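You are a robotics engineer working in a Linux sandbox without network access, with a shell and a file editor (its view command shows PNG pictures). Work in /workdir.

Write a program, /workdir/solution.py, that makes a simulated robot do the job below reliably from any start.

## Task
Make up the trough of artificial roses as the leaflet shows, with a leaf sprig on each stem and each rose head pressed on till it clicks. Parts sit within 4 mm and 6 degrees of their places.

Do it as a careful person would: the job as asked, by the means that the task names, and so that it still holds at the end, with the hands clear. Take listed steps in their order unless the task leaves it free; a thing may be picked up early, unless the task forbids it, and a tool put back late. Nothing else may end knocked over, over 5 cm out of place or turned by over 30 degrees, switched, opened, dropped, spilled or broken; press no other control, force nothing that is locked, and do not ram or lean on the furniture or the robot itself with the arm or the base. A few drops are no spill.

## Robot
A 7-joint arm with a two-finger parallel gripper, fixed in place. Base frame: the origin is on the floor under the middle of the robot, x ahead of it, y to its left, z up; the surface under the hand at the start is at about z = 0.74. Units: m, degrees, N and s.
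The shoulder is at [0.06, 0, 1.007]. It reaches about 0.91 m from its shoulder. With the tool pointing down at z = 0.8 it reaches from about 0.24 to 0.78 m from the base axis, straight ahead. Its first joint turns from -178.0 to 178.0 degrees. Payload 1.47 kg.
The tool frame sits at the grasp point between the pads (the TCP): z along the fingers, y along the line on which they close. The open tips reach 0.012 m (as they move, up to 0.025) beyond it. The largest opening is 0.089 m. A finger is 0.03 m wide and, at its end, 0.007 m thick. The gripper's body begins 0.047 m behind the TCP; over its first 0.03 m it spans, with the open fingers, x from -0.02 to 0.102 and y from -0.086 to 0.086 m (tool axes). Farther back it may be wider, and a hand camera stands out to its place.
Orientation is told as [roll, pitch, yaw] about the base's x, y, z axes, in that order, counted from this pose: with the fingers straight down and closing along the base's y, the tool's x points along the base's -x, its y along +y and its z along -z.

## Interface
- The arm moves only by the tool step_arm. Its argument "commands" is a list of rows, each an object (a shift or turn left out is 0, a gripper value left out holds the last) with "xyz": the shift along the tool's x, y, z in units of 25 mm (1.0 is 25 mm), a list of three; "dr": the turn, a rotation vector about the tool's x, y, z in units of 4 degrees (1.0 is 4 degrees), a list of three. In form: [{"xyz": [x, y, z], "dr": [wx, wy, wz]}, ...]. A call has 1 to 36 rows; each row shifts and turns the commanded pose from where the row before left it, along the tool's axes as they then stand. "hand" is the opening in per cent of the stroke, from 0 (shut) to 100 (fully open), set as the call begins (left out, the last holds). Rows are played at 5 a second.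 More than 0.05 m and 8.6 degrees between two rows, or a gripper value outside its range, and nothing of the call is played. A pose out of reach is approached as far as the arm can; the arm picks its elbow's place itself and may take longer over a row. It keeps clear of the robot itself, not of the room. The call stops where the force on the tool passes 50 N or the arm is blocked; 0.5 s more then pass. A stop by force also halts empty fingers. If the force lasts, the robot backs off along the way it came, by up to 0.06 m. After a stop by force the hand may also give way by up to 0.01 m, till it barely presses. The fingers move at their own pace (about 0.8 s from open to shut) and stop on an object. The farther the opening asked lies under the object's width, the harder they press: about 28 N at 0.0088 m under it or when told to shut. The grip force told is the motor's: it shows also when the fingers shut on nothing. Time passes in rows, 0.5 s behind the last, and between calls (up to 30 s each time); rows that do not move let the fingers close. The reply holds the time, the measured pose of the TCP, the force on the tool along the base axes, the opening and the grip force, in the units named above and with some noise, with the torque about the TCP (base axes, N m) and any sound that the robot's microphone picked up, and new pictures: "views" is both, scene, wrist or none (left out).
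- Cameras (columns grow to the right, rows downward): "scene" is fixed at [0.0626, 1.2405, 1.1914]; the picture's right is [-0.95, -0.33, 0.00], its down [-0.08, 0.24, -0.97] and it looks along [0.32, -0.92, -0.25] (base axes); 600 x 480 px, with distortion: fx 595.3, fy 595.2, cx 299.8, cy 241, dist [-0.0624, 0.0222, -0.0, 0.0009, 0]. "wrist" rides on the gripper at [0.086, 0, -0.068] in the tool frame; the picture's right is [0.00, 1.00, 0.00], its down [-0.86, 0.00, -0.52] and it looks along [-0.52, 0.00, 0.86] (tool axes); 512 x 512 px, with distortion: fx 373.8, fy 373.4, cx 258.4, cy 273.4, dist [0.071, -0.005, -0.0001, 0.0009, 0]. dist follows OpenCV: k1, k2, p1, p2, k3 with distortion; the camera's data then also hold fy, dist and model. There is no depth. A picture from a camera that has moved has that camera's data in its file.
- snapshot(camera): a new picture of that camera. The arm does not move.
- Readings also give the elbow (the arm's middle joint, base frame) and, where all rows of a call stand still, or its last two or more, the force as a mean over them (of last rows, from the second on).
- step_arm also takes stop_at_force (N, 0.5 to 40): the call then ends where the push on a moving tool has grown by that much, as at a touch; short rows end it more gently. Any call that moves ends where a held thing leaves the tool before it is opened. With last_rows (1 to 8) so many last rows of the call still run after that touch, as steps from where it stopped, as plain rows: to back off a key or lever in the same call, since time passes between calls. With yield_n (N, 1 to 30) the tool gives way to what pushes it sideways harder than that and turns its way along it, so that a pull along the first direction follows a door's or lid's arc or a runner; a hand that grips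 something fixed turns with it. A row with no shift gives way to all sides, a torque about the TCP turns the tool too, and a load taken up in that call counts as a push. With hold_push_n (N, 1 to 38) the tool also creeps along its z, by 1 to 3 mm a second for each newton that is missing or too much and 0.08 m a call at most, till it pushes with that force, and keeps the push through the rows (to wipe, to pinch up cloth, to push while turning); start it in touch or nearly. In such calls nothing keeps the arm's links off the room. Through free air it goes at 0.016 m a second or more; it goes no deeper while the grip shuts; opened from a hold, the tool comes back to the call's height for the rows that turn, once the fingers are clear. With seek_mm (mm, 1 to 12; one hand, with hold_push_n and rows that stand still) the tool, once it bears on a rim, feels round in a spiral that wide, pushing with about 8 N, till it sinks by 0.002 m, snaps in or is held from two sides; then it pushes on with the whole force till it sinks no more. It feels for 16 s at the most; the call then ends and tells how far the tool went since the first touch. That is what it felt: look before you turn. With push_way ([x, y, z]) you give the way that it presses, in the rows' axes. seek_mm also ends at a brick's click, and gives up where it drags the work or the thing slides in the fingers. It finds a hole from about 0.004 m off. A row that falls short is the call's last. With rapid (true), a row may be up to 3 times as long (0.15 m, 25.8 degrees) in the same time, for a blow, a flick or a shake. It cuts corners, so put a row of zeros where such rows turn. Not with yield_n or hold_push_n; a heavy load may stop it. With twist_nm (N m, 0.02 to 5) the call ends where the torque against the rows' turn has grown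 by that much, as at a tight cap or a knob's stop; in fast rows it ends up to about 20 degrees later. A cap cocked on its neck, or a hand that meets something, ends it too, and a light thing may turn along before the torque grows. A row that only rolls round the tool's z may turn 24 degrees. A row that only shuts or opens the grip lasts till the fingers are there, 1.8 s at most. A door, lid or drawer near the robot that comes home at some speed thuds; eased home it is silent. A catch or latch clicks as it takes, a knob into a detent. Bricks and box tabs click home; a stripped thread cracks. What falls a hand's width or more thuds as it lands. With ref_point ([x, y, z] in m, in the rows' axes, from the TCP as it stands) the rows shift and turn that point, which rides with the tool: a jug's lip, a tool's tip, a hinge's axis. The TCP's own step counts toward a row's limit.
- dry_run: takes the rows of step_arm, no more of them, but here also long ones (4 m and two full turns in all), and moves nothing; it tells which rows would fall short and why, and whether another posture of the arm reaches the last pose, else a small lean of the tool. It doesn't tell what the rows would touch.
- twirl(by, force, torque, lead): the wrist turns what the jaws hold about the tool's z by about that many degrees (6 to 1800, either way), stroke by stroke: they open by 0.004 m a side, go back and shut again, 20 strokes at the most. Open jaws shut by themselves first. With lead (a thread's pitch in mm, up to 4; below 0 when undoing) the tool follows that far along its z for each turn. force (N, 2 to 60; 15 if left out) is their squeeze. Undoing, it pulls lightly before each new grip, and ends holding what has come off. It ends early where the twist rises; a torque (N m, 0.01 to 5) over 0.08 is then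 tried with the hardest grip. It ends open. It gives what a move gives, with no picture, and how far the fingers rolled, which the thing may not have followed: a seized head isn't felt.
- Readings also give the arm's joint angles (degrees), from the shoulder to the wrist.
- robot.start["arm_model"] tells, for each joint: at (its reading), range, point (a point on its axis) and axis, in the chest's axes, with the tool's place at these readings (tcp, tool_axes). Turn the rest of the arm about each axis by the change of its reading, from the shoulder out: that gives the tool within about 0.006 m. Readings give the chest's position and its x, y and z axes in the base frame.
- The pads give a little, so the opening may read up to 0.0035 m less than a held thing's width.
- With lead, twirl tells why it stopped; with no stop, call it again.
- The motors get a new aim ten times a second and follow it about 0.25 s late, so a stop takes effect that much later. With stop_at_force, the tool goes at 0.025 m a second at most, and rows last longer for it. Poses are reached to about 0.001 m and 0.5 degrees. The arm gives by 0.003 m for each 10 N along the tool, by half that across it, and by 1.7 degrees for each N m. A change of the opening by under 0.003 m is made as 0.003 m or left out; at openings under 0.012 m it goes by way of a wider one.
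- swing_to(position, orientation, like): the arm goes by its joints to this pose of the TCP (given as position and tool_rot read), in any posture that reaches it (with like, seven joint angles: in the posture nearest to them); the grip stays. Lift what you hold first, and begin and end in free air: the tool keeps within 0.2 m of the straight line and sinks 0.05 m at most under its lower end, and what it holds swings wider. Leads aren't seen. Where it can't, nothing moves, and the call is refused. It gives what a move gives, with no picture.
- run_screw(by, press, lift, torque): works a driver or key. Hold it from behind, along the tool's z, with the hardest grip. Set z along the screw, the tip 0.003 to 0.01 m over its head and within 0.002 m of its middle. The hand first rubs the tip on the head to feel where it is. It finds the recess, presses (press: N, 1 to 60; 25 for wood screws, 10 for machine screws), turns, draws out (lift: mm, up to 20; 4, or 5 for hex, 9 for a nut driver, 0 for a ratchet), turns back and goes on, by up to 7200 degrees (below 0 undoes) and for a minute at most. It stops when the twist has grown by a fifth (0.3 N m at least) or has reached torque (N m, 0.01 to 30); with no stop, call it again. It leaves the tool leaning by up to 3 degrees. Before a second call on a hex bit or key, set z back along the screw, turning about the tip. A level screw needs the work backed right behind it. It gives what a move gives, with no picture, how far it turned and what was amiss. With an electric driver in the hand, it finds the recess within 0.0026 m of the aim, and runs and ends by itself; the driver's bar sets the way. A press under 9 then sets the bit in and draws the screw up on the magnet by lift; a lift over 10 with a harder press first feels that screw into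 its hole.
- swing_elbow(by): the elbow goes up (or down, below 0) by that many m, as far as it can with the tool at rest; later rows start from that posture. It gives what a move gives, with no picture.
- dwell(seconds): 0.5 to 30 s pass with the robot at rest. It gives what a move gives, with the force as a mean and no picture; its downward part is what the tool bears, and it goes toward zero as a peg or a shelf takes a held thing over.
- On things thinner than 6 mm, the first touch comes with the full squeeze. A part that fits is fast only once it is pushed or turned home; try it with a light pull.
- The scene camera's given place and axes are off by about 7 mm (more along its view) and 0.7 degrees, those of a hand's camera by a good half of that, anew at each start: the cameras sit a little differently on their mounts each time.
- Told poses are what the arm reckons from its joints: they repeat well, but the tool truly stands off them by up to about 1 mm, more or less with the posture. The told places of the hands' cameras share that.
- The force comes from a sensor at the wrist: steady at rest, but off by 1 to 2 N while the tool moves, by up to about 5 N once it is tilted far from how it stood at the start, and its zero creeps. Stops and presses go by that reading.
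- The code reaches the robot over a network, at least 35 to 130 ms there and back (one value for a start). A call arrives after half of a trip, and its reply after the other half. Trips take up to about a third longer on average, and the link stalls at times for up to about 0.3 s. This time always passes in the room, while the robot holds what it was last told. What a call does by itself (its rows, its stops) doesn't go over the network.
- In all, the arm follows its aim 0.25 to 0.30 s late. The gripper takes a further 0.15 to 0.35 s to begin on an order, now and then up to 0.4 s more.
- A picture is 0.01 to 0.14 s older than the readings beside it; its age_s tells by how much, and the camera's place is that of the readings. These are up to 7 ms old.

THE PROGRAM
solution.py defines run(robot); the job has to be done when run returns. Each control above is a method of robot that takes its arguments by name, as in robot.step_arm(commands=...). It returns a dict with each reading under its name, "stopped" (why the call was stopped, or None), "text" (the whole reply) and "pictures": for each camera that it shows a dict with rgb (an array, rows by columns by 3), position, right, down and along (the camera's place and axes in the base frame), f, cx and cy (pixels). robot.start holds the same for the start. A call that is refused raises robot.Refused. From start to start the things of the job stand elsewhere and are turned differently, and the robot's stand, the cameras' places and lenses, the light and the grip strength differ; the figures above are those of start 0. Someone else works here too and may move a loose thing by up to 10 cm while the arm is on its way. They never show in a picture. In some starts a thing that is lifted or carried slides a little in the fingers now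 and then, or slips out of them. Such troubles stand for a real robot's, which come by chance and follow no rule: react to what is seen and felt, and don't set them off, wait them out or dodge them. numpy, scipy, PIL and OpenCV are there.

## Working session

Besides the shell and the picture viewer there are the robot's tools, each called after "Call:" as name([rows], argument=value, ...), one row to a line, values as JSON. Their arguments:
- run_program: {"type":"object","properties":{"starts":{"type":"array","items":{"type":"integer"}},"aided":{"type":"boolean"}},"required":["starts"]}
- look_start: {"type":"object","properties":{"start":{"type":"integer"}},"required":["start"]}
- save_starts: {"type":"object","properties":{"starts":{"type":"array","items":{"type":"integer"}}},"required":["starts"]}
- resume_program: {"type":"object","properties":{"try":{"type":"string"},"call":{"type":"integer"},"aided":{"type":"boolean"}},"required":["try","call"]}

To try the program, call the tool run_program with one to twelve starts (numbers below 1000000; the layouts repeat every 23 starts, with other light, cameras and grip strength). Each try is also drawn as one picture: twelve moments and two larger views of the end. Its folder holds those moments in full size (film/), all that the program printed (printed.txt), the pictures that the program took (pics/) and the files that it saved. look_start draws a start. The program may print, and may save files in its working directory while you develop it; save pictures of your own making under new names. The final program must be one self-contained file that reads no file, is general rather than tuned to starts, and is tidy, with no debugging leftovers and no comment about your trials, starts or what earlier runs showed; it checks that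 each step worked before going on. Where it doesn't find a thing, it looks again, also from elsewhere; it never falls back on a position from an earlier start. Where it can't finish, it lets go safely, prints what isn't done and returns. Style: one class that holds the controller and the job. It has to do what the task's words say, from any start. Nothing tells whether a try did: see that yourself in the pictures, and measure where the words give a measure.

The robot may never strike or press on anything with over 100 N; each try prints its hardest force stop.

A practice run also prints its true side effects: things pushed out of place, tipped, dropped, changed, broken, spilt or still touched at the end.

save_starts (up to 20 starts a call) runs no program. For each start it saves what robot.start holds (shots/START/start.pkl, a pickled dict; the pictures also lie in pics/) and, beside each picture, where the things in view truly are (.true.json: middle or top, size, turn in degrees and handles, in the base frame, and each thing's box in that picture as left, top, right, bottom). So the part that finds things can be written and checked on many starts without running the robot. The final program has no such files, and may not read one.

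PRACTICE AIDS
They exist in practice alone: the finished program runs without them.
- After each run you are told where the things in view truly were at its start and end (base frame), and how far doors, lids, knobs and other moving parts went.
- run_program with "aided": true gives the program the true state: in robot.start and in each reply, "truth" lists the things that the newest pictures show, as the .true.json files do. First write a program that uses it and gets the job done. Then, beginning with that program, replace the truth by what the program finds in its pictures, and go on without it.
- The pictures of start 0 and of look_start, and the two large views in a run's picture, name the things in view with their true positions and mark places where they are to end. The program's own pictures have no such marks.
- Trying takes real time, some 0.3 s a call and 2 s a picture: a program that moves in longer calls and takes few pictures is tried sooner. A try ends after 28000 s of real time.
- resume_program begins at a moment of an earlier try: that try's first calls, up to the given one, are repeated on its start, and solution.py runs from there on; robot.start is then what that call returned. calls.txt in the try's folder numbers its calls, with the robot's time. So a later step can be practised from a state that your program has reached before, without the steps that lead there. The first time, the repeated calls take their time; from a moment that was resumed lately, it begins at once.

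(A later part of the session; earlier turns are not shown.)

```bash
cd /workdir/dev; cat src/00_head.py src/10_arm.py src/20_move.py src/30_cam.py
```

```text
"""Makes up the trough of artificial roses: stems, then leaf sprigs, then rose heads."""
from collections import Counter
from types import SimpleNamespace as Bag

import cv2
import numpy as np
from scipy import ndimage, optimize, spatial
from scipy.sparse import csgraph
from scipy.spatial.transform import Rotation

UP = np.array([0.0, 0.0, 1.0])
TOOL_DOWN = np.diag([-1.0, 1.0, -1.0])
TABLE = 0.74
UNSEEN_TOP = 1.02
STROKE = 0.089
FOAM = 0.811
RIM = 0.814
TROUGH_HALF = np.array([0.1675, 0.04])
PITCH = 0.07
RING = 0.008
LEAFLET = {"stem": ("short", "medium", "long", "medium", "short"), "sprig": ("leaf",) * 5,
           "head": ("white", "pink", "purple", "pink", "white")}
NEXT = {"stem": "sprig", "sprig": "head", "head": None}
STEM_LENGTHS = {"short": 0.135, "medium": 0.16, "long": 0.185}
COLLAR = 0.058
SOCKET_FLOOR = 0.774
STAND_FLOOR, STAND_TOP = 0.746, 0.768
LYING = 64
WIDTHS = {"stem": 0.0059, "sprig": 0.014, "head": 0.041}
OPENINGS = {"stem": 0.02, "sprig": 0.025, "head": 0.054}
DEPTHS = {"stem": FOAM - SOCKET_FLOOR, "sprig": COLLAR, "head": 0.012}
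# For a held part: how freely it is fitted (m, rad), and along which of these six it may have slid how far.
SLIDES = {"stem": ((0.0012, 0.0003, 0.0005, 0.003, 0.03, 0.001), 4, (-0.08, 0.08, -0.2, 0.2, -0.35, 0.35)),
          "sprig": ((0.0003, 0.0003, 0.002, 0.003, 0.03, 0.1), 5, (-0.25, 0.25)),
          "head": ((0.0012, 0.0003, 0.003, 0.003, 0.02, 0.001), 2, (-0.008, 0.008))}
SURVEYS = ((range(-60, 61, 15), (0.48, 0.58, 0.68)), (range(-58, 60, 13), (0.41, 0.52, 0.63, 0.74)))
WIDEST_BEARING = 112
FIRM_PUSH = 26
STANDOFF = 0.06
HOVER = 0.022
CARD_WIDTH, CARD_HEIGHT, CARD_LEAN = 0.42, 0.305, 60


def unit(v):
    v = np.asarray(v, float)
    return v / np.maximum(np.linalg.norm(v, axis=-1, keepdims=True), 1e-12)


def level(degrees):
    """The level unit vector with this bearing."""
    a = np.radians(degrees)
    return np.array([np.cos(a), np.sin(a), 0.0])


def bearing(v):
    return np.degrees(np.arctan2(v[1], v[0]))


def wrap(degrees, period=360.0):
    return (degrees + period / 2) % period - period / 2


def angle(a, b):
    return np.degrees(np.arccos(np.clip(unit(a) @ unit(b), -1, 1)))


def turn(axis, degrees):
    return Rotation.from_rotvec(unit(axis) * np.radians(degrees)).as_matrix()


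def axes(z, x=None):
    """The rotation with this z whose x lies as near to the given x as it can."""
    z = unit(z)
    x = np.eye(3)[np.argmin(np.abs(z))] if x is None else np.asarray(x, float)
    x = unit(x - z * (x @ z))
    return np.column_stack([x, np.cross(z, x), z])


def pose(rot=np.eye(3), at=(0.0, 0.0, 0.0)):
    out = np.eye(4)
    out[:3, :3], out[:3, 3] = rot, at
    return out


def shifted(frame, by):
    return pose(frame[:3, :3], frame[:3, 3] + by)


def drawn_back(tool, by=STANDOFF):
    return shifted(tool, -by * tool[:3, 2])


def nudged(frame, twist):
    """The frame shifted and turned (a rotation vector) along its own axes."""
    return frame @ pose(Rotation.from_rotvec(twist[3:6]).as_matrix(), twist[:3])


def inverse(frame):
    return pose(frame[:3, :3].T, -frame[:3, :3].T @ frame[:3, 3])


def apply(frame, points):
    return np.asarray(points, float) @ frame[:3, :3].T + frame[:3, 3]


def apply_all(frames, point):
    return frames[:, :3, :3] @ point + frames[:, :3, 3]


def gap(a, b):
    """The distance (m) and the angle (degrees) between two frames."""
    cosine = (np.trace(a[:3, :3].T @ b[:3, :3]) - 1) / 2
    return np.linalg.norm(a[:3, 3] - b[:3, 3]), np.degrees(np.arccos(np.clip(cosine, -1, 1)))


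def between(a, b, count):
    """Frames along the straight way from a to b, without a."""
    vector = Rotation.from_matrix(a[:3, :3].T @ b[:3, :3]).as_rotvec()
    return [pose(a[:3, :3] @ Rotation.from_rotvec(vector * t).as_matrix(), a[:3, 3] + t * (b[:3, 3] - a[:3, 3]))
            for t in np.arange(1, count + 1) / count]


def lathe(*profile):
    """Points on the rings (radius, height) of a turned shape."""
    ring = np.array([level(a) for a in range(0, 360, 15)])
    return np.vstack([radius * ring + height * UP for radius, height in profile])


def new_part(kind, variant, frame, floor=TABLE, borne=0.0):
    """A part with its convex pieces (what it looks like) and its balls (the room it takes), from its foot up."""
    if kind == "stem":
        length = STEM_LENGTHS[variant]
        collar = length - COLLAR
        pieces = [("plant", lathe((0.002, 0), (0.0029, 0.002), (0.0029, length - 0.002), (0.002, length))),
                  ("plant", lathe((0.003, collar - 0.005), (0.0052, collar - 0.001), (0.0052, collar)))]
        balls = [(0, 0, z, 0.004) for z in np.linspace(0.004, length - 0.004, 24)]
    elif kind == "sprig":
        length = 0.02
        leaf = np.array([(0.007, 0.002, 0.005), (0.0095, 0.0068, 0.0065), (0.014, 0.0105, 0.008), (0.021, 0.012, 0.0098),
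                         (0.028, 0.0105, 0.0103), (0.035, 0.0065, 0.0098), (0.043, 0.0, 0.0087)])
        leaf = np.vstack([leaf, leaf * [1, -1, 1]])
        pieces = [("plant", lathe((0.0055, 0), (0.0069, 0.0015), (0.0069, length))), ("plant", leaf),
                  ("plant", leaf * [-1, 1, 1]), ("bore", lathe((0.0037, 0))), ("bore", lathe((0.0037, length)))]
        balls = [(0, 0, 0.007, 0.008), (0, 0, 0.013, 0.008)] + [
            (side * x, y, 0.009, 0.006) for side in (-1, 1)
            for x, y in ((0.016, 0.006), (0.016, -0.006), (0.027, 0.005), (0.027, -0.005), (0.037, 0))]
    else:
        length = 0.044
        pieces = [("plant", lathe((0.0053, 0), (0.0053, 0.009))), ("plant", lathe((0.0053, 0.009), (0.009, 0.0163))),
                  ("pale" if variant == "white" else "petal",
                   lathe((0.009, 0.0152), (0.0153, 0.0192), (0.0184, 0.024), (0.0204, 0.031), (0.0214, 0.038),
                         (0.02, 0.0415), (0.014, 0.044)))]
        balls = [(0, 0, 0.006, 0.007), (0, 0, 0.026, 0.018)] + [(*(0.01 * level(a))[:2], 0.033, 0.012) for a in range(0, 360, 60)]
    return Bag(kind=kind, variant=variant, name=f"{variant} {kind}", length=length, pieces=pieces,
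               balls=np.array(balls), frame=frame, floor=floor, borne=borne, socket=None)


def moved(part, frame, **changes):
    return Bag(**{**vars(part), "frame": frame, **changes})


def middle(part):
    return apply(part.frame, UP * part.length * (0.7 if part.kind == "head" else 0.5))


class RoseTrough:
    """The robot's controller, its eyes and the job."""

    def __init__(self, robot):
        self.robot = robot
        model, chest = robot.start["arm_model"], np.array(robot.start["chest position"])
        self.model_angles = np.array(model["at"])
        self.model_points = np.array(model["point"]) + chest
        self.model_axes = unit(model["axis"])
        tool_axes = Rotation.from_matrix(np.array(model["tool_axes"]).T).as_matrix()
        self.model_tool = pose(tool_axes, np.array(model["tcp"]) + chest)
        self.limits = np.array(model["range"])
        self.shoulder = self.model_points[0]
        self.trough, self.table, self.held, self.clicked = None, None, None, False
        self.read(robot.start)
        self.aim = self.tool
        self.mount = inverse(self.tool) @ self.told_camera(robot.start["pictures"]["wrist"])
        self.camera_error = np.eye(4)
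        self.balance = np.ones(3, np.float32)
        self.random = np.random.default_rng(0)
        self.loose, self.placed, self.fastened = [], [], set()
        self.scenery, self.ground = -9 * UP[None], UNSEEN_TOP
        self.stale, self.surveys, self.way_out, self.opening = True, 0, None, self.width
        self.watch()

    # ---------------------------------------------------------------- the arm's model

    def chain(self, q):
        """The joints' points and axes and the tool's frame for each row of joint angles."""
        delta = np.radians(np.atleast_2d(q) - self.model_angles)
        count = len(delta)
        rot, at = np.tile(np.eye(3), (count, 1, 1)), np.zeros((count, 3))
        points, directions = np.empty((count, 7, 3)), np.empty((count, 7, 3))
        for j, (axis, point) in enumerate(zip(self.model_axes, self.model_points)):
            points[:, j], directions[:, j] = rot @ point + at, rot @ axis
            skew = np.cross(np.eye(3), axis)
            step = (np.eye(3) + np.sin(delta[:, j])[:, None, None] * skew
                    + (1 - np.cos(delta[:, j]))[:, None, None] * (skew @ skew))
            rot = rot @ step
            at = points[:, j] - rot @ point
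        tools = np.tile(np.eye(4), (count, 1, 1))
        tools[:, :3, :3], tools[:, :3, 3] = rot @ self.model_tool[:3, :3], rot @ self.model_tool[:3, 3] + at
        return points, directions, tools

    def solve(self, targets, seed=None):
        """Joint angles, elbow up, for each target, and whether they reach it well within the joints' ranges."""
        targets = np.reshape(targets, (-1, 4, 4))
        if seed is None:
            wrist = targets[:, :3, 3] - 0.25 * targets[:, :3, 2] - self.shoulder
            q = np.tile([0.0, 10.0, 0.0, 100.0, 0.0, 60.0, 0.0], (len(targets), 1))
            q[:, 0] = np.degrees(np.arctan2(wrist[:, 1], wrist[:, 0]))
            own = np.swapaxes(self.chain(q)[2][:, :3, :3], 1, 2) @ targets[:, :3, :3]
            q[:, 6] = np.degrees(np.arctan2(own[:, 1, 0] - own[:, 0, 1], own[:, 0, 0] + own[:, 1, 1]))
        else:
            q = np.array(np.broadcast_to(seed, (len(targets), 7)), float)
        free = [0, 1, 3, 4, 5, 6]
        busy, miss = np.arange(len(q)), np.ones(len(q))
        for _ in range(40):
            points, directions, tools = self.chain(q[busy])
            goal = targets[busy]
            spin = Rotation.from_matrix(goal[:, :3, :3] @ np.swapaxes(tools[:, :3, :3], 1, 2)).as_rotvec()
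            error = np.hstack([goal[:, :3, 3] - tools[:, :3, 3], 0.3 * spin])
            miss[busy] = np.linalg.norm(error, axis=1)
            jacobian = np.concatenate([np.cross(directions, tools[:, None, :3, 3] - points), 0.3 * directions], 2)[:, free]
            normal = jacobian @ np.swapaxes(jacobian, 1, 2) + (1e-5 + 0.02 * miss[busy])[:, None, None] * np.eye(6)
            step = np.degrees(np.linalg.solve(normal, jacobian @ error[..., None])[..., 0])
            q[busy[:, None], free] += step / np.maximum(1, np.abs(step).max(1, keepdims=True) / 25)
            q[:, 3] = np.maximum(q[:, 3], 20.0)
            busy = busy[miss[busy] > 1e-4]
            if not len(busy):
                break
        if seed is None:
            q[:, 6] = wrap(q[:, 6])
        inside = np.all((q > self.limits[:, 0] + 5) & (q < self.limits[:, 1] - 5), axis=1)
        return q, (miss < 3e-4) & inside & (q[:, 3] > 26)

    # ---------------------------------------------------------------- moving

    def read(self, reply):
        """Takes in the readings; a part that has left the fingers is a setback."""
        rot = Rotation.from_euler("xyz", reply["tool_rot"], degrees=True).as_matrix() @ TOOL_DOWN
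        self.tool = pose(rot, reply["position"])
        self.q = np.array(reply["joint angles"], float)
        self.width = reply["grip_width"]
        self.force = np.array(reply["wrist_force"])
        self.clicked = self.clicked or any(word in reply["text"].partition("heard")[2] for word in ("snap", "click"))
        stopped = reply["stopped"]
        if stopped:
            self.aim = self.tool
        if self.held and ("left the tool" in (stopped or "") or self.width < 0.3 * WIDTHS[self.held.kind]):
            name, self.held = self.held.name, None
            raise RuntimeError(f"the {name} slipped out of the fingers")
        return stopped

    def play(self, frames, **options):
        """Sends the tool through these frames, one row each. Returns why it stopped, or None."""
        for first in range(0, len(frames), 36):
            rows = []
            for frame in frames[first:first + 36]:
                step = inverse(self.aim) @ frame
                spin = np.degrees(Rotation.from_matrix(step[:3, :3]).as_rotvec())
                rows.append({"xyz": (step[:3, 3] / 0.025).tolist(), "dr": (spin / 4).tolist()})
                self.aim = frame
            stopped = self.read(self.robot.step_arm(commands=rows, **options))
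            if stopped:
                return stopped
        return None

    def go(self, frames, **options):
        """Plays frames that nothing should stop."""
        stopped = self.play(frames, **options)
        if stopped:
            raise RuntimeError(stopped)

    def line(self, target, pace=0.025, **options):
        distance, degrees = gap(self.aim, target)
        self.go(between(self.aim, target, int(max(distance / pace, degrees / 7)) + 1), **options)

    def settle(self, target):
        """Goes straight to the target and takes out what the arm falls short of it."""
        self.line(target, 0.015)
        if gap(self.tool, target)[0] > 0.0004:
            self.go([shifted(self.aim, target[:3, 3] - self.tool[:3, 3])])

    def trace(self, a, b):
        """Leads the tool, row by row, along the way it takes between these joint angles."""
        tools = self.chain(np.linspace(a, b, 30))[2]
        length, degrees = np.sum([gap(*pair) for pair in zip(tools, tools[1:])], 0)
        self.go(list(self.chain(np.linspace(a, b, int(max(length / 0.025, degrees / 7)) + 2)[1:])[2]))

    def swing(self, a, b):
        """Goes by the joints from the one posture to the other, or else by rows."""
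        target = self.chain(b)[2][0]
        rpy = Rotation.from_matrix(target[:3, :3] @ TOOL_DOWN).as_euler("xyz", degrees=True)
        try:
            reply = self.robot.swing_to(position=target[:3, 3].tolist(), orientation=rpy.tolist(), like=b.tolist())
        except self.robot.Refused:
            self.trace(a, b)
            return
        self.aim = target
        if self.read(reply):
            raise RuntimeError(reply["stopped"])

    def grip(self, width):
        self.opening = width or self.opening
        self.play([self.aim], hand=float(np.clip(100 * width / STROKE, 0, 100)))

    # ---------------------------------------------------------------- pictures

    @staticmethod
    def told_camera(picture):
        rot = Rotation.from_matrix(np.column_stack([picture["right"], picture["down"], picture["along"]]))
        return pose(rot.as_matrix(), picture["position"])

    def view_of(self, picture):
        """The picture with its camera, and with maps of its brightness and of the job's colours."""
        lens = np.array([[picture["f"], 0, picture["cx"]], [0, picture.get("fy", picture["f"]), picture["cy"]], [0, 0, 1.0]])
        told = self.told_camera(picture)
        return self.develop(Bag(rgb=np.asarray(picture["rgb"]), told=told, frame=told, lens=lens,
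                                dist=np.array(picture.get("dist", np.zeros(5)), float)))

    def develop(self, view):
        red, green, blue = np.moveaxis(np.log(cv2.GaussianBlur(view.rgb * self.balance, (0, 0), 0.7) + 6), 2, 0)
        ramp = lambda x, low, high: np.clip((x - low) / (high - low), 0, 1)
        plant = ramp(green - red + (green - blue) / 2, 0.19, 0.32) * ramp(green - blue, 0.14, 0.28)
        petal = ramp(red - green, 0.15, 0.4) * ramp(blue - green, 0.0, 0.12)
        maps = {"plant": plant, "petal": petal, "pale": (1 - plant) * (1 - petal), "grey": view.rgb.mean(2) / 255,
                "olive": ramp(green - blue, 0.04, 0.14) * ramp(green - red, -0.1, -0.03),
                "wood": ramp(red - green, 0.07, 0.13) * ramp(green - blue, 0.12, 0.2)}
        vars(view).update({name: np.uint8(255 * values + 0.5) for name, values in maps.items()})
        return view

    @staticmethod
    def lookup(image, uv):
        """The image's values, from 0 to 1, at these pixels."""
        return cv2.remap(image, uv, None, cv2.INTER_LINEAR, borderMode=cv2.BORDER_REPLICATE) / np.float32(255)

    def look(self):
        """A view of the room from the wrist; its in_hand is the same picture as a view of the held part, in the tool's frame."""
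        view = self.view_of(self.robot.snapshot(camera="wrist")["pictures"]["wrist"])
        view.frame = view.told @ self.camera_error
        in_hand = moved(view, self.mount @ self.camera_error, free=np.zeros(view.grey.shape, np.uint8))
        in_hand.free[4:-2, 2:-2] = 1
        for outline in self.finger_outlines(self.width):
            self.blank(in_hand, outline, 1)
        view.free, view.in_hand = in_hand.free.copy(), in_hand
        if self.held:
            self.leave_out(view, moved(self.held, self.tool @ self.held.frame))
        return view

    def blank(self, view, points, rim):
        """Marks the patch of the picture that these points span, with a rim (pixels), as hidden."""
        hull = cv2.convexHull(self.pixels(view, points).astype(np.int32))
        cv2.fillConvexPoly(view.free, hull, 0)
        cv2.polylines(view.free, [hull], True, 0, rim)

    def leave_out(self, view, part):
        for _, points in part.pieces:
            points = apply(part.frame, points)
            if apply(inverse(view.frame), points)[:, 2].min() > 0.01:
                self.blank(view, points, 13)

    @staticmethod
    def knuckle(width):
        """The y and z of a finger's outer pivot."""
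        y = width / 2 + 0.026
        return y, np.sqrt(0.055 ** 2 - (y - 0.035) ** 2) - 0.0909

    def finger_outlines(self, width, slack=0.002):
        y, z = self.knuckle(width)
        profile = ((width / 2 - slack, z + 0.061 + slack), (width / 2 + 0.008 + slack, z + 0.061 + slack),
                   (width / 2 + 0.018 + slack, z + 0.035), (width / 2 - slack, z - 0.01), (y + 0.025, z - 0.01))
        return [[(x, side * a, b) for x in (-0.015 - slack, 0.015 + slack) for a, b in profile] for side in (-1, 1)]

    def set_balance(self, views):
        """Takes the colour cast out, so that the table is grey."""
        pixels = np.vstack([view.rgb[40:330:6, ::6].reshape(-1, 3) for view in views]).astype(np.float32) + 1
        tints = np.log(pixels / pixels[:, 1:2])
        tint = np.median(tints, 0)
        for width in (0.1, 0.05, 0.03):
            tint = tints[np.abs(tints - tint).max(1) < width].mean(0)
        self.balance = np.exp(tint.mean() - tint).astype(np.float32)
        for view in views:
            self.develop(view)

    @staticmethod
    def pixels(view, points):
        local = (np.asarray(points, float) - view.frame[:3, 3]) @ view.frame[:3, :3]
        depth = np.maximum(local[..., 2], 1e-3)
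        x, y = np.clip(local[..., 0] / depth, -2, 2), np.clip(local[..., 1] / depth, -2, 2)
        k1, k2, p1, p2, k3 = view.dist
        r2 = x * x + y * y
        bend = 1 + r2 * (k1 + r2 * (k2 + r2 * k3))
        u = x * bend + 2 * p1 * x * y + p2 * (r2 + 2 * x * x)
        v = y * bend + p1 * (r2 + 2 * y * y) + 2 * p2 * x * y
        return np.stack([view.lens[0, 0] * u + view.lens[0, 2], view.lens[1, 1] * v + view.lens[1, 2]], -1)

    @staticmethod
    def rays(view, pixels):
        flat = cv2.undistortPoints(np.array(pixels, float).reshape(-1, 1, 2), view.lens, view.dist).reshape(-1, 2)
        return unit(np.c_[flat, np.ones(len(flat))] @ view.frame[:3, :3].T).reshape(np.shape(pixels)[:-1] + (3,))

    def on_level(self, view, pixels, height):
        """Where these pixels' rays meet the level plane at that height."""
        rays, eye = self.rays(view, pixels), view.frame[:3, 3]
        return eye + rays * ((height - eye[2]) / np.minimum(rays[..., 2:], -1e-6))

    def eye_pose(self, eye, target, top):
        """The tool's frame that puts the camera at eye, aimed at target, with the picture's top toward top."""
        along = unit(target - eye)
        return pose(axes(along, np.cross(along, top)), eye) @ inverse(self.mount)
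```

```bash
cd /workdir/dev; cat src/70_plan.py src/75_look.py
```

```text
    # ---------------------------------------------------------------- keeping clear

    def hand_balls(self, width):
        """Balls (x, y, z, radius) that take up the hand's room at this opening."""
        y, z = self.knuckle(width)
        pad, tip = width / 2, z + 0.061
        corner = 0.035 - 0.091j + (y - 0.035 + (z + 0.091) * 1j) * (0.0435 + 0.018j) / (0.0355 + 0.042j)
        finger = [(x, pad + 0.0035, tip - back, 0.004) for x in (-0.011, -0.004, 0.004, 0.011) for back in (0.004, 0.012)]
        finger += [(x, pad + out, tip, 0.0) for x in (-0.015, 0.015) for out in (0.0, 0.007)]
        finger += [(x, pad + 0.007, tip - back, 0.009) for x in (-0.008, 0.008) for back in (0.024, 0.038)]
        finger += [(0, pad + 0.014, tip - 0.052, 0.016), (0, y, z, 0.015), (0, corner.real, corner.imag, 0.014),
                   (0, corner.real / 2 + 0.0175, corner.imag / 2 - 0.0455, 0.018), (0, 0.028, -0.068, 0.026),
                   (0, 0.016, -0.105, 0.042), (0, 0.01, -0.14, 0.044)]
        body = [(0, 0, -0.068, 0.026), (0.089, 0, -0.074, 0.028), (0.062, 0, -0.098, 0.018), (-0.052, 0, -0.105, 0.03),
                (0, 0, -0.18, 0.054), (0, 0, -0.22, 0.054), (0, 0, -0.26, 0.056)]
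        return np.vstack([finger, np.array(finger) * [1, -1, 1, 1], body])

    @staticmethod
    def balls_of(part):
        return np.c_[apply(part.frame, part.balls[:, :3]), part.balls[:, 3]]

    def watch(self, *apart):
        """Gathers what the arm has to keep clear of: everything known but these parts."""
        points = [self.scenery]
        if self.trough is not None:
            x, y = (np.linspace(-half, half, int(half / 0.0025)) for half in TROUGH_HALF)
            foam = np.array([(a, b, 0) for a in x for b in y])
            walls = foam[np.any(np.abs(foam[:, :2]) > TROUGH_HALF - 0.006, 1)]
            points += [apply(self.trough, foam)] + [apply(self.trough, walls + UP * (z - FOAM)) for z in np.arange(RIM, TABLE, -0.005)]
        globe = unit(np.random.default_rng(0).normal(size=(80, 3)))
        for part in self.loose + self.placed:
            if not any(part is other for other in apart):
                points += [ball[:3] + ball[3] * globe[:int(ball[3] * 4500)] for ball in self.balls_of(part)]
        self.obstacles = spatial.cKDTree(np.vstack(points))

    def clearance(self, q, width, held=None):
        """For each row of joint angles, the least gap between the arm, with what it holds, and all else."""
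        joints, directions, tools = self.chain(q)
        balls = self.hand_balls(width) if held is None else np.vstack([self.hand_balls(width), self.balls_of(held)])
        forearm = joints[:, None, 4] - directions[:, None, 4] * np.arange(5)[:, None] * 0.06
        centres = np.hstack([np.swapaxes(tools[:, :3, :3] @ balls[:, :3].T + tools[:, :3, 3:], 1, 2), forearm])
        radii = np.r_[balls[:, 3], np.full(5, 0.075)]
        gaps = centres[..., 2] - self.ground
        for group, reach in ((radii < 0.02, 0.04), (radii >= 0.02, 0.1)):
            gaps[:, group] = np.minimum(gaps[:, group], self.obstacles.query(centres[:, group], distance_upper_bound=reach)[0])
        from_column = np.linalg.norm((centres - self.shoulder)[:, :-3, :2], axis=2) - 0.085
        return np.minimum(np.min(gaps - radii, 1), np.min(from_column - radii[:-3], 1)).clip(max=0.02)

    def inland(self, points):
        """How far inside the table's edge these points lie."""
        return -np.max(points[..., :2] @ self.table[:, :2].T + self.table[:, 2], -1)

    def route(self, goal):
        """Joint angles that lead clear of everything to the goal; a held part stays low and over the table."""
        start, levers = self.q, np.array([0.7, 0.7, 0.3, 0.6, 0.3, 0.35, 0.12])
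        count = 260
        share = np.clip(self.random.uniform(-0.4, 1.4, (count, 1)) + self.random.normal(0, 0.25, (count, 1)) * (np.arange(7) > 3), 0, 1)
        seeds = start + share * (goal - start)
        tools = self.chain(seeds)[2]
        tools[:, :2, 3] += self.random.normal(0, 1, (count, 2)) * self.random.choice([0.005, 0.04, 0.1], (count, 1))
        tools[:, 2, 3] += self.random.uniform(0, 1, count) ** 1.5 * np.maximum(1.16 - tools[:, 2, 3], 0.06)
        vias, reached = self.solve(tools, seeds)
        nodes = np.vstack([start, goal, vias[reached]])
        room = self.clearance(nodes, self.width, self.held)
        useful = (room > 0.014) | (np.arange(len(nodes)) < 2)
        nodes, room = nodes[useful], room[useful]
        burden = np.ones(len(nodes))
        if self.held:
            centres = apply_all(self.chain(nodes)[2], middle(self.held))
            burden += 8 * (centres[:, 2] - TABLE) + 60 * np.maximum(0, 0.08 - self.inland(centres))
        lengths = np.linalg.norm(np.radians(nodes[:, None] - nodes) * levers, axis=2)
        costs = lengths * (burden[:, None] + burden) / 2 + 0.06
        clear = set()
        for _ in range(600):
            total, before = csgraph.dijkstra(costs, indices=0, return_predecessors=True)
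            if not np.isfinite(total[1]):
                break
            way = [1]
            while way[0]:
                way.insert(0, before[way[0]])
            for a, b in zip(way, way[1:]):
                if (a, b) not in clear:
                    run = np.linspace(0, lengths[a, b], int(lengths[a, b] / 0.01) + 3)
                    needed = np.minimum(np.minimum(room[a] + 0.1 * run, room[b] + 0.1 * run[::-1]) - 0.002, 0.012)
                    if np.any(self.clearance(np.linspace(nodes[a], nodes[b], len(run)), self.width, self.held) < needed):
                        costs[a, b] = costs[b, a] = 0
                        break
                    clear.add((a, b))
            else:
                return nodes[way]
        return None

    def travel(self, target, like=None):
        """Brings the tool to the target by a clear way."""
        goal, reached = self.solve(target, like)
        way = next((way for way in (self.route(goal[0]) for _ in range(3)) if way is not None), None) if reached[0] else None
        if way is None:
            raise RuntimeError("there is no clear way")
        for a, b in zip(way, way[1:]):
            if self.held:
                self.trace(a, b)
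            else:
                length = np.linalg.norm(np.diff(self.chain(np.linspace(a, b, 30))[2][:, :3, 3], axis=0), axis=1).sum()
                stops = np.linspace(a, b, int(max(length / 0.3, np.abs(b - a).max() / 100)) + 2)
                for leg in zip(stops, stops[1:]):
                    self.swing(*leg)

    def nearby(self, target, margin=0.006):
        """Whether the tool can go straight to the target."""
        q, reached = self.solve(between(self.aim, target, int(gap(self.aim, target)[0] / 0.012) + 1), self.q)
        margin = min(margin, self.clearance(self.q, self.width, self.held)[0] - 0.002)
        return reached.all() and self.clearance(q, self.width, self.held).min() > margin

    # ---------------------------------------------------------------- choosing grips

    def grips(self, part):
        """Ways to hold the part, best first: a cost and the tool's frame in the part's, to be turned about the part's axis."""
        tip = self.knuckle(WIDTHS[part.kind])[1] + 0.061
        heights = {"stem": [part.length - 0.018, part.length - 0.04], "sprig": [0.016, 0.0035], "head": [0.036, 0.032]}[part.kind]
        spots = ((0, 0.016, 0.0), (0, 0.009, 0.5), (0.008, 0.007, 1.0), (0, 0.0045, 2.0), (0.011, 0.004, 3.0), (0, 0.003, 4.0))
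        found = []
        for rank, height in enumerate(heights):
            for tilt in (0, 10, 20, 30, 40, 50, 60, 75, 90, 105, 120, 130, 140, 150):
                for side in {1, -1 if tilt else 1}:
                    rot = turn([0, 1, 0], side * tilt) @ np.diag([1.0, -1, -1])
                    for across, back, cost in spots:
                        for x in {across, -across}:
                            frame = pose(rot, UP * height - rot @ [x, 0, tip - back])
                            corners = apply(frame, [(-0.015, 0, tip), (0.015, 0, tip)])[:, 2]
                            if part.kind == "stem":
                                fits = tilt <= 90 and (rank == 0 or tilt >= 50)
                            elif part.kind == "sprig":
                                fits = tilt <= 90 and corners.min() > 0.0098 if rank == 0 else tilt >= 90 and corners.max() < 0.009
                            else:
                                fits = back > 0.005
                            if fits:
                                found.append((tilt / 15 + cost + rank + 0.3 * (side < 0), frame))
        return sorted(found, key=lambda entry: entry[0])

    def judge(self, tools, shifts, width):
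        """The cost (inf where it can't be done) and joint angles of each tool frame, passed through with these shifts."""
        q, reached = self.solve(tools)
        cost, room = np.full(len(tools), np.inf), np.full(len(tools), 0.02)
        alive = np.flatnonzero(reached & (np.abs(q[:, 6]) < 163) & (q[:, 5] > -75) & (q[:, 3] < 162))
        for shift in [np.zeros(3), *shifts]:
            moved = tools.copy()
            moved[:, :3, 3] += shift
            if len(alive):
                there, reached = self.solve(moved[alive], q[alive])
                room[alive] = np.minimum(room[alive], self.clearance(there, width))
                alive = alive[reached & (room[alive] > 0.0004) & (np.abs(there - q[alive]).max(1) < 60)]
        strain = np.maximum(0, 42 - q[:, 3]) / 8 + np.maximum(0, 20 - np.abs(q[:, 5])) / 15 + np.abs(q[:, 6] / 150) ** 3
        cost[alive] = (strain + 6 * np.maximum(0, 1 - room / 0.008) ** 2)[alive]
        return cost, q

    @staticmethod
    def lift_of(part):
        """The shift that takes a loose part off what it rests on."""
        return (part.frame[:3, 2] if part.frame[2, 2] > 0.8 else UP) * (0.04 if part.socket is None else 0.0)

    def pick_costs(self, part, grips):
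        self.watch(part, self.part_at("stem", part.socket))
        tools = part.frame @ grips
        back, lift = -STANDOFF * tools[:, :3, 2], self.lift_of(part)
        return self.judge(tools, [back / 3, back * 2 / 3, back, lift / 2, lift], OPENINGS[part.kind])

    def place_costs(self, part, grip, goal):
        tools = goal.frames @ grip
        back, rise = -STANDOFF * tools[:, :3, 2], UP * goal.rise
        cost, q = self.judge(tools, [rise / 2, rise, back / 2, back], OPENINGS[part.kind])
        return cost + goal.costs, q

    def plan(self, part, goal):
        """The best grip for taking the part from where it lies to the goal, or None."""
        spins = np.array([pose(turn(UP, a)) for a in range(0, 360, 15)])
        best = Bag(cost=np.inf)
        for cost, grip in self.grips(part):
            if cost >= best.cost:
                break
            picks, q = self.pick_costs(part, spins @ grip)
            if part.kind == "sprig":
                picks += 1.5 * np.abs(spins[:, 1, 0])
            self.watch(part, goal.stem)
            for k in np.argsort(picks)[:None if part.kind == "sprig" else 1]:
                if cost + picks[k] < best.cost:
                    turned = spins[k] @ grip if part.kind == "sprig" else grip
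                    total = cost + picks[k] + self.place_costs(part, turned, goal)[0].min()
                    if total < best.cost:
                        best = Bag(cost=total, part=part, goal=goal, grip=spins[k] @ grip, q=q[k])
        return best if np.isfinite(best.cost) else None

    # ---------------------------------------------------------------- looking about

    def look_from(self, targets):
        """Views from those of these tool frames that can be reached."""
        views = []
        for target in targets:
            distance, degrees = gap(self.aim, target)
            if degrees < 40 and self.nearby(target):
                if self.play(between(self.aim, target, int(max(distance / (0.025 if self.held else 0.04), degrees / 7)) + 1)):
                    continue
            else:
                q, reached = self.solve(target)
                if not reached[0] or self.clearance(q, self.width, self.held)[0] < 0.012:
                    continue
                self.travel(target)
            views.append(self.look())
        return views

    def overhead(self, azimuth, radius):
        """The tool's frame that has the camera look straight down from there; close to the robot it is turned sideways."""
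        eye = (self.shoulder + radius * level(azimuth)) * [1, 1, 0] + UP * 1.2
        return self.eye_pose(eye, eye - UP, level(azimuth + 90 * (radius < 0.47)))

    def look_at_trough(self):
        """Views of the trough from above."""
        self.watch()
        places = self.sockets_of(self.trough)[::2] - self.shoulder
        radii = np.clip(np.linalg.norm(places[:, :2], axis=1) + [[0.0], [-0.11]], [[0.44], [0.36]], [[0.74], [0.63]])
        stations = sorted(zip(radii.flat, [bearing(place) for place in places] * 2), reverse=True)
        return self.look_from([self.overhead(azimuth, radius) for radius, azimuth in stations])

    def follow_trough(self, views, calibrate=False):
        """Sets where the trough stands now, though it may have been moved."""
        found = self.find_trough(views)
        if found is not None:
            self.move_trough(found @ pose(turn(UP, 180 * (found[:3, 0] @ self.trough[:3, 0] < 0))))
        if not self.fit_trough(views, calibrate):
            raise RuntimeError("the trough is out of sight")

    def seek_trough(self):
        """Looks for the trough, beginning where the room's camera shows green and pink things."""
        room = self.view_of(self.robot.snapshot(camera="scene")["pictures"]["scene"])
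        spots = self.on_level(room, np.vstack([np.argwhere(room.pale < 128)[:, ::-1], [0, 0]]), TABLE + 0.03) - self.shoulder
        spots = spots[np.linalg.norm(spots[:, :2], axis=1) < 0.9]
        first = bearing(np.median(spots, 0) if len(spots) else self.tool[:3, 3] - self.shoulder)
        views = []
        for aside in (0, 20, -20, -45, 45, 70, -70):
            azimuth = np.clip(first + aside, -WIDEST_BEARING, WIDEST_BEARING)
            views += self.look_from([self.overhead(azimuth, radius) for radius in (0.52, 0.62)])
            self.set_balance(views)
            self.trough = self.find_trough(views)
            if self.trough is not None:
                return views
        raise RuntimeError("the trough is nowhere to be seen")

    def survey(self):
        """Looks the whole work place over from above, from other places each time."""
        self.watch()
        self.grip(0.07)
        first = self.table is None
        extra = self.seek_trough() if first else []
        centre = bearing(self.trough[:3, 3] - self.shoulder)
        asides, radii = SURVEYS[self.surveys % 2]
        self.surveys += 1
        views = self.look_from([self.overhead(centre + aside, radius) for k, radius in enumerate(radii[::-1])
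                                for aside in asides[::(-1) ** k] if abs(centre + aside) < WIDEST_BEARING])
        if first:
            above = (self.shoulder + 0.52 * level(centre)) * [1, 1, 0] + UP * 1.08
            extra += self.look_from([pose(axes(-UP, level(centre + yaw)), above) for yaw in (-150, -90, -30, 30, 90, 150)])
            self.set_balance(views + extra)
        self.follow_trough(views + extra, calibrate=first)
        return views

    def look_around(self, point):
        """Views of the point from here and from three places close by, with the tool turned as it is."""
        home, views = self.aim, [self.look()]
        eye = views[0].frame
        distance = max(0.165, apply(inverse(eye), point)[2] + 0.015)
        for across, down in ((-0.045, -0.015), (0, -0.06), (0.045, -0.015)):
            for back, up in ((0, 0), (0, 0.03), (0.04, 0), (0.04, 0.05)):
                target = shifted(home, point - apply(eye, [across, down, distance + back]) + UP * up)
                if self.nearby(target):
                    self.line(target)
                    views.append(self.look())
                    break
        return views

    def return_to(self, target):
        if self.nearby(target):
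            self.line(target)
        else:
            self.travel(target, self.q)
```

```bash
cd /workdir/dev; cat src/80_job.py
```

```text
    # ---------------------------------------------------------------- taking a part

    def choose(self, kind, socket):
        """The plan for the loose part that is easiest to bring to that socket, if need be by way of the table."""
        variant = LEAFLET[kind][socket]
        wanted = sum(other == variant and not self.part_at(kind, k) for k, other in enumerate(LEAFLET[kind]))
        parts = [part for part in self.loose if (part.kind, part.variant) == (kind, variant)]
        parts = sorted(parts, key=lambda part: -part.borne)[:wanted]
        if not parts:
            raise RuntimeError(f"no {variant} {kind} is in sight")
        plans = [plan for plan in (self.plan(part, self.goal_for(kind, socket)) for part in parts) if plan]
        if min([plan.cost for plan in plans] + [np.inf]) > 10:
            plans += [plan for plan in (self.plan(part, self.resting_places(part)) for part in parts) if plan]
        if not plans:
            raise RuntimeError(f"the {variant} {kind} can't be gripped where it lies")
        return min(plans, key=lambda plan: plan.cost)

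    def examine(self, part, views):
        """Sets the part's pose from close views. Returns False if it proves to be another part or to lie otherwise."""
        flip = pose(at=UP * part.length) @ pose(turn([1, 0, 0], 180))
        guesses = [moved(part, part.frame)]
        if part.kind == "stem" and part.socket is None:
            guesses += [new_part("stem", variant, part.frame, part.floor) for variant in STEM_LENGTHS if variant != part.variant]
        if part.kind != "head" and part.floor == TABLE:
            guesses += [moved(guess, guess.frame @ flip) for guess in guesses]
        if part.kind == "head" and part.socket is None:
            guesses += filter(None, [self.head_about(views, middle(part))])
        best = self.best_of(guesses, views, 0.03)
        if best.borne < (0.66 if part.socket is None else 0.45):
            raise RuntimeError(f"the {part.name} is no longer where it was")
        if part.kind == "head" and part.socket is None:
            best = new_part("head", self.colour_of(best, views) or part.variant, best.frame, borne=best.borne)
        same = best.name == part.name and gap(best.frame, part.frame)[1] < 15
        vars(part).update(vars(best))
        return same

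    def reach_for(self, plan):
        """Brings the open hand before the plan's part and looks closely. Returns whether the plan still stands."""
        part = plan.part
        self.watch()
        self.grip(OPENINGS[part.kind])
        self.travel(drawn_back(part.frame @ plan.grip), plan.q)
        same = self.examine(part, self.look_around(apply(part.frame @ plan.grip, 0.02 * UP)))
        return same and np.isfinite(self.pick_costs(part, plan.grip[None])[0][0])

    def still_there(self, part):
        """Whether the part shows between the open fingers as it should; stems that stand in the way are left out."""
        view, seen = self.look(), moved(part, part.frame)
        for other in self.loose:
            if other.kind == "stem" and other is not part:
                self.leave_out(view, other)
        borne = self.fit(seen, [view], (0.002, 0.002, 0.001, 0.01, 0.01, 0.05))
        return borne > 0.4 and np.linalg.norm(middle(seen) - middle(part)) < 0.004

    def take(self, plan):
        """Goes in and shuts the fingers on the plan's part."""
        part, target = plan.part, plan.part.frame @ plan.grip
        self.watch()
        self.return_to(drawn_back(target))
        self.way_out = self.aim
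        close = drawn_back(target, 0.012)
        if self.play(between(self.aim, close, 10) + between(close, target, 7), stop_at_force=5) and gap(self.tool, target)[0] > 0.0025:
            raise RuntimeError(f"something is in the fingers' way to the {part.name}")
        if part.socket is None and not self.still_there(part):
            raise RuntimeError(f"the {part.name} has moved away from the fingers")
        self.grip(0)
        if abs(self.width - WIDTHS[part.kind]) > 0.002 + 0.06 * WIDTHS[part.kind]:
            raise RuntimeError(f"the fingers did not close on the {part.name}")
        own = inverse(self.tool) @ part.frame
        height = inverse(own)[2, 3]
        squared = axes(own[:3, 2] * [1, 0, 1], own[:3, 0] if part.kind == "sprig" else np.cross(own[:3, 2], [0, 1, 0]))
        frame = pose(squared, apply(own, height * UP) * [1, 0, 1] - squared[:, 2] * height)
        self.held = moved(part, frame, floor=-1.0, socket=None, gripped=frame, first_seen=None, misses=0)
        self.loose, self.placed = ([other for other in parts if other is not part] for parts in (self.loose, self.placed))
        if part.kind == "head":
            self.feel_held([self.look()])

    def feel_held(self, views):
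        """Sets where the held part sits between the fingers, from the pictures.

        No head's petals match the model closely, so for a head only the change since the grip counts.
        """
        held = self.held
        anchor = pose(axes(held.gripped[:3, 2], held.frame[:3, 0]), held.gripped[:3, 3])
        pivot = pose(axes(anchor[:3, 2], np.cross([0, 1, 0], anchor[:3, 2])), apply(anchor, UP * apply(inverse(anchor), 0.012 * UP)[2]))
        spread, freedom, slides = SLIDES[held.kind]
        guesses = []
        for slide in (0, *slides):
            there = nudged(pivot, np.eye(6)[freedom] * slide)
            guess = moved(held, there @ inverse(pivot) @ anchor)
            guess.borne = self.fit(guess, [view.in_hand for view in views], spread, there, (0.006, 0.004, 0.003, 0.002, 0.0012, 0.0012))
            guesses.append(guess)
        guesses[0].evidence += 4 * len(views)
        best = max(guesses, key=lambda guess: guess.evidence)
        if best.borne > 0.35:
            held.first_seen = best.frame if held.first_seen is None else held.first_seen
            held.frame = best.frame @ inverse(held.first_seen) @ anchor if held.kind == "head" else best.frame
            held.borne = best.borne

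    def fetch(self, kind, socket):
        """Picks up a part for that socket; one that lies awkwardly is first set down another way."""
        plan = self.choose(kind, socket)
        if self.reach_for(plan):
            self.take(plan)
            self.line(shifted(self.aim, self.lift_of(plan.part)), 0.006)
            self.way_out = None
            self.feel_held([self.look()])
            if plan.goal.socket is None:
                self.set_down()

    # ---------------------------------------------------------------- putting a part somewhere

    def part_at(self, kind, socket):
        return next((part for part in self.placed if (part.kind, part.socket) == (kind, socket)), None)

    def goal_for(self, kind, socket):
        """Where a part of this kind is to end at that socket: its frames, one for each turn that looks the same."""
        stem = self.part_at("stem", socket) if kind != "stem" else None
        if stem:
            seat = pose(axes(stem.frame[:3, 2], self.trough[:3, 1]), apply(stem.frame, UP * (stem.length - DEPTHS[kind])))
        else:
            seat = pose(self.trough[:3, :3], self.sockets_of(self.trough)[socket] - UP * DEPTHS[kind])
        frames = np.array([seat @ pose(turn(UP, a)) for a in range(0, 360, 180 if kind == "sprig" else 15)])
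        return Bag(frames=frames, costs=0.0, rise=DEPTHS[kind] + HOVER, stem=stem, socket=socket)

    def resting_places(self, part):
        """A goal on free table where the part can be set down, to be taken up again by another grip."""
        self.watch(part)
        centre = bearing(self.trough[:3, 3] - self.shoulder)
        radii, asides = np.meshgrid(np.arange(0.36, 0.63, 0.02), np.arange(-46, 47, 2))
        spots = np.array([(self.shoulder + r * level(centre + a)) * [1, 1, 0] for r, a in zip(radii.flat, asides.flat)])
        room = np.minimum(spatial.cKDTree(self.obstacles.data[:, :2]).query(spots[:, :2])[0], self.inland(spots) - 0.015)
        room -= {"stem": part.length / 2, "sprig": 0.043, "head": 0.03}[part.kind]
        worth = 60 * np.minimum(room, 0.05) - 5 * np.abs(radii.ravel() - 0.48)
        tilts = {"stem": (90,), "sprig": (0, 30, 50), "head": (0, LYING, 85, 100, 110)}[part.kind]
        points = np.vstack([points for _, points in part.pieces]) - UP * part.length / 2
        frames, costs = [], []
        for _ in range(4):
            k = np.argmax(np.where(room > 0.005, worth, -np.inf))
            for tilt in {side * tilt for tilt in tilts for side in (1, -1)} if room[k] > 0.005 else ():
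                for yaw in range(0, 360, 30):
                    rot = turn(UP, yaw) @ turn([0, 1, 0], tilt)
                    frames.append(pose(rot, spots[k] + UP * (TABLE + 0.001 - np.min(points @ rot[2]))) @ pose(at=-UP * part.length / 2))
                    costs.append(6 + abs(tilt) / 20 - worth[k])
            room[np.linalg.norm(spots - spots[k], axis=1) < 0.07] = 0
        if not frames:
            raise RuntimeError("there is no free place on the table")
        return Bag(frames=np.array(frames), costs=np.array(costs), rise=HOVER, stem=None, socket=None)

    def carry_to(self, goal):
        """Brings the held part over the goal. Returns the number of the goal's frame that suits the grip, or None."""
        self.watch(goal.stem)
        costs, q = self.place_costs(self.held, inverse(self.held.frame), goal)
        k = np.argmin(costs + np.abs(q[:, 6] - self.q[6]) / 200)
        if np.isinf(costs[k]):
            return None
        self.watch()
        self.travel(shifted(goal.frames[k], UP * goal.rise) @ inverse(self.held.frame), q[k])
        return k

    def let_go(self):
        """Opens the fingers and draws them back. Returns the part as it was left."""
        part, self.held = moved(self.held, self.tool @ self.held.frame, floor=TABLE), None
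        self.way_out = drawn_back(self.aim)
        self.grip(OPENINGS[part.kind])
        self.line(self.way_out, 0.01)
        self.way_out = None
        return part

    def set_down(self):
        """Puts the held part on a free place of the table and finds it again."""
        goal = self.resting_places(self.held)
        k = self.carry_to(goal)
        if k is None:
            raise RuntimeError(f"the {self.held.name} can't be set down")
        self.feel_held([self.look()])
        self.play(between(self.aim, goal.frames[k] @ inverse(self.held.frame), 14), stop_at_force=3)
        part = self.let_go()
        self.loose.append(part)
        self.watch()
        views = self.look_around(middle(part))
        found = self.head_about(views, middle(part)) if part.kind == "head" else self.best_of([part], views)
        if not found or found.borne < 0.7:
            raise RuntimeError(f"the {part.name} did not stay as it was set down")
        self.loose[-1] = found

    def refit_stem(self, stem, views):
        """Sets how the stem leans in its socket. Returns how well the views bear it out."""
        socket = self.sockets_of(self.trough)[stem.socket]
        stem.frame = pose(stem.frame[:3, :3], socket - stem.frame[:3, 2] * DEPTHS["stem"])
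        spread = (0.0005, 0.0005, 0.0003, 0.015, 0.015, 0.001)
        return self.fit(stem, views, spread, pose(at=socket), (0.005, 0.003, 0.002, 0.0012, 0.0012))

    def held_from(self, seat):
        """Where the held part's foot is, in the seat's frame."""
        return apply(inverse(seat) @ self.tool, self.held.frame[:3, 3])

    def slide_down(self, seat, height):
        """Lowers the held part from this height along the seat's axis till it bears. Returns how far above the seat it is then."""
        sinks = np.r_[np.arange(0.001, 0.0125, 0.001), np.arange(0.015, height - 0.004, 0.004)]
        sinks = np.r_[sinks[sinks < height - 0.0045], height + np.arange(-0.004, 0.0065, 0.001)]
        self.play([shifted(self.aim, -sink * seat[:3, 2]) for sink in sinks], stop_at_force=3)
        return self.held_from(seat)[2]

    def thread(self, seat):
        """Slides the held part into or onto its seat, or feels a little way round for the hole. Returns whether it went."""
        held, depth = self.held, DEPTHS[self.held.kind]
        over = lambda height, aside=0.0: shifted(seat, aside + seat[:3, 2] * (depth + height)) @ inverse(held.frame)
        self.watch()
        self.return_to(over(HOVER))
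        self.way_out = self.aim
        sideways = self.aim[:3, 1]
        steps = sorted(((x, y) for x in range(-3, 4) for y in range(-2, 3)), key=lambda step: np.hypot(step[0], 1.4 * step[1]))
        for x, y in [steps[0], *steps[1 + held.misses % 24:][:4]]:
            self.feel_held([self.look()])
            self.settle(over(0.006, 0.0018 * (x * np.cross(sideways, seat[:3, 2]) + y * sideways)))
            short = self.slide_down(seat, depth + 0.006)
            if short < min(0.6 * depth, 0.012) and (short > -0.005 or held.kind == "stem"):
                return True
            self.line(shifted(self.aim, seat[:3, 2] * (depth + 0.01 - short)), 0.006)
        held.misses += 4
        if held.misses % 24 == 0:
            raise RuntimeError(f"the {held.name} does not go on")
        return False

    def press(self, socket):
        """Pushes the head down its stem till it clicks, keeping the hand over it as the arm gives. Returns the last push."""
        stem = self.part_at("stem", socket).frame[:3, :3]
        self.clicked, before, touch = False, self.force, self.tool[:3, 3]
        for _ in range(24):
            off, push = (self.tool[:3, 3] - touch) @ stem, (self.force - before) @ stem[:, 2]
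            if self.clicked or push > FIRM_PUSH or off[2] < -0.008:
                break
            self.play([shifted(self.aim, stem @ [-0.6 * off[0], -0.6 * off[1], -0.0013])])
        if self.clicked:
            self.fastened.add(socket)
        return push

    def drive_home(self, socket, seat):
        """Presses a head on, sets the part straight over its socket, lets go and looks how it sits."""
        kind = self.held.kind
        if kind == "head":
            self.press(socket)
            if socket not in self.fastened:
                self.feel_held([self.look()])
                if np.linalg.norm(self.held_from(seat)) > 0.005:
                    self.held.misses += 4
                    raise RuntimeError(f"the {self.held.name} is not on its stem")
        foot = apply(self.tool, self.held.frame[:3, 3]) + 0.0003 * UP
        if kind == "head":
            foot[:2] = self.sockets_of(self.trough)[socket, :2]
        straight = pose(axes(seat[:3, 2] if kind == "sprig" else UP, seat[:3, 0]), foot) @ inverse(self.held.frame)
        self.play(between(self.aim, straight, int(gap(self.aim, straight)[1] / 3) + 2))
        part = self.let_go()
        part.socket, part.floor = socket, FOAM
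        self.placed.append(part)
        self.watch()
        if not self.confirm(part, self.look_around(apply(part.frame, UP * max(part.length - 0.03, 0.01)))):
            self.placed.pop()
            raise RuntimeError(f"the {part.name} is not to be seen at its place")

    def place(self, socket):
        """Fits the held part at that socket, or sets it down, to be gripped anew, if it does not go with this grip."""
        kind = self.held.kind
        goal = self.goal_for(kind, socket)
        k = self.carry_to(goal) if self.held.misses < (48 if kind == "stem" else 12) else None
        if k is None:
            self.set_down()
            return
        views = self.look_around(apply(goal.frames[k], UP * DEPTHS[kind]))
        if not self.fit_trough(views) and not goal.stem:
            raise RuntimeError("the trough is no longer where it was")
        if goal.stem and self.refit_stem(goal.stem, views) < 0.35:
            raise RuntimeError("the stem is no longer where it was")
        self.feel_held(views[-2:])
        seat = self.goal_for(kind, socket).frames[k]
        if self.thread(seat):
            self.drive_home(socket, seat)

    # ---------------------------------------------------------------- checking and mending

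    def confirm(self, part, views):
        """Sets a placed part's pose from the views, if they show it."""
        seen = moved(part, part.frame)
        seen.borne = self.fit(seen, views, (0.003, 0.003, 0.005, 0.03, 0.03, 0.15))
        if seen.borne > 0.45:
            part.frame, part.borne = seen.frame, seen.borne
        return seen.borne > 0.45

    def in_place(self, part):
        """Whether a placed part is down on its seat and, if it is a sprig, has its leaves across the trough."""
        seat = self.goal_for(part.kind, part.socket).frames[0]
        turned = abs(wrap(bearing(part.frame[:3, 0]) - bearing(seat[:3, 0]), 180)) if part.kind == "sprig" else 0.0
        return abs(part.frame[2, 3] - seat[2, 3]) < 0.0045 and turned < (4.5 if self.part_at("head", part.socket) else 2.5)

    def done(self, kind, socket):
        """Whether a part of this kind sits at that socket as the leaflet shows."""
        part = self.part_at(kind, socket)
        return part is not None and (socket in self.fastened if kind == "head" else self.in_place(part))

    def find_seated(self, views, kind, socket):
        """Counts this place of the trough as taken if a part shows there, however it got there, and else as free."""
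        self.placed = [part for part in self.placed if (part.kind, part.socket) != (kind, socket)]
        seat = self.goal_for(kind, socket).frames[0]
        part = self.best_of([new_part(kind, LEAFLET[kind][socket], seat @ pose(turn(UP, a)), FOAM)
                             for a in range(0, 180, 15 if kind == "sprig" else 180)], views, 0)
        if part.borne > 0.58 and gap(part.frame, seat)[0] < 0.008:
            part.socket = socket
            self.placed.append(part)

    def push_on(self, head):
        """Presses a head that sits loose on its stem home with the shut fingertips."""
        tip = self.knuckle(0.0)[1] + 0.061
        tools = np.array([pose(axes(-UP, level(a)), apply(head.frame, UP * (head.length + tip + HOVER))) for a in range(0, 360, 15)])
        self.watch()
        costs, q = self.judge(tools, [-UP * HOVER / 2], 0.0)
        if np.isinf(costs.min()):
            raise RuntimeError(f"the {head.name} can't be reached from above")
        self.grip(0)
        above = tools[costs.argmin()]
        self.travel(above, q[costs.argmin()])
        self.play(between(self.aim, shifted(above, -UP * (HOVER + 0.008)), 25), stop_at_force=3)
        firm = self.press(head.socket) > FIRM_PUSH
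        self.line(above, 0.006)
        self.grip(OPENINGS["head"])
        if firm and self.confirm(head, self.look_around(middle(head))) and self.in_place(head):
            self.fastened.add(head.socket)
        if head.socket not in self.fastened:
            raise RuntimeError(f"the {head.name} does not click")

    def mend(self, part):
        """Brings a placed part home: a head by a push, another part by taking hold of it once more."""
        if part.kind == "head":
            self.push_on(part)
            return
        goal = self.goal_for(part.kind, part.socket)
        goal.rise = 0.0
        plan = self.plan(part, goal)
        if plan is None:
            raise RuntimeError(f"the {part.name} can't be gripped where it sits")
        if self.reach_for(plan) and not self.done(part.kind, part.socket):
            self.take(plan)
            seat = min(goal.frames, key=lambda frame: gap(frame, self.tool @ self.held.frame)[1])
            self.slide_down(seat, max(self.held_from(seat)[2], 0.004))
            self.drive_home(part.socket, seat)

    def review(self):
        """Looks the trough over from above, which leaves the hand clear of it."""
        views = self.look_at_trough()
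        for part in self.placed:
            if part.kind != "stem":
                self.confirm(part, views)

    # ---------------------------------------------------------------- the job

    def back_off(self):
        """After a setback: takes the hand out of whatever it was in."""
        way_out, self.way_out = self.way_out, None
        if way_out is not None:
            if not self.held:
                self.grip(max(self.width + 0.006, self.opening))
            self.play(between(self.aim, way_out, int(gap(self.aim, way_out)[0] / 0.008) + 2))

    def attempt(self, step, *arguments):
        """Takes a step of the job. Returns False after a setback, which calls for a new survey."""
        try:
            self.back_off()
            step(*arguments)
            return True
        except self.robot.Refused as refusal:
            print(f"a move was refused: {refusal}")
            self.aim = self.tool
        except (RuntimeError, ValueError) as setback:
            print(f"setback: {setback}")
        self.stale = True
        return False

    def take_stock(self, kind, socket):
        """Finds all things anew; if parts are missing, it looks a second time, from other places."""
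        needed = Counter((kind, variant) for kind in LEAFLET for variant in LEAFLET[kind])
        for again in (False, True):
            views = self.survey()
            if not self.part_at(NEXT[kind], socket):
                self.find_seated(views, kind, socket)
            self.map_out(views, self.loose if again else ())
            if not needed - Counter((part.kind, part.variant) for part in self.loose + self.placed):
                break

    def advance(self, kind, socket):
        """Does whatever comes next for this place of the trough."""
        if self.stale:
            if self.held:
                self.follow_trough(self.look_at_trough())
            else:
                self.take_stock(kind, socket)
            self.stale = False
        elif self.held:
            self.place(socket)
        elif self.part_at(kind, socket):
            self.mend(self.part_at(kind, socket))
        else:
            self.fetch(kind, socket)

    def put_away(self):
        """Lowers the held part till it bears on something, and lets go."""
        drop = apply(self.tool, self.balls_of(self.held)[:, :3])[:, 2].min() - TABLE
        self.play(between(self.aim, shifted(self.aim, -UP * drop), int(abs(drop) / 0.005) + 1), stop_at_force=3)
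        self.let_go()
        self.stale = True

    def fill(self, kind, socket):
        """Gets a part of this kind to sit at that socket; gives up after several setbacks, with an empty hand."""
        setbacks = 0
        for _ in range(50):
            if self.done(kind, socket) or setbacks > 6:
                break
            setbacks += not self.attempt(self.advance, kind, socket)
        for step in (self.set_down, self.put_away):
            if self.held:
                self.attempt(step)

    def run(self):
        steps = [(kind, socket) for kind in LEAFLET for socket in (0, 4, 1, 3, 2)]
        self.attempt(self.line, shifted(self.aim, UP * max(0.0, 1.12 - self.aim[2, 3])))
        for _ in range(2):
            for kind, socket in steps:
                if kind == "stem" or self.part_at("stem" if kind == "sprig" else "sprig", socket):
                    self.fill(kind, socket)
            if self.trough is not None and not self.attempt(self.review):
                self.attempt(self.review)
            if all(self.done(*step) for step in steps):
                print("the trough is made up")
                return
        for kind, socket in steps:
            if not self.done(kind, socket):
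                print(f"not done: the {LEAFLET[kind][socket]} {kind} at socket {socket + 1}")


def run(robot):
    RoseTrough(robot).run()
```

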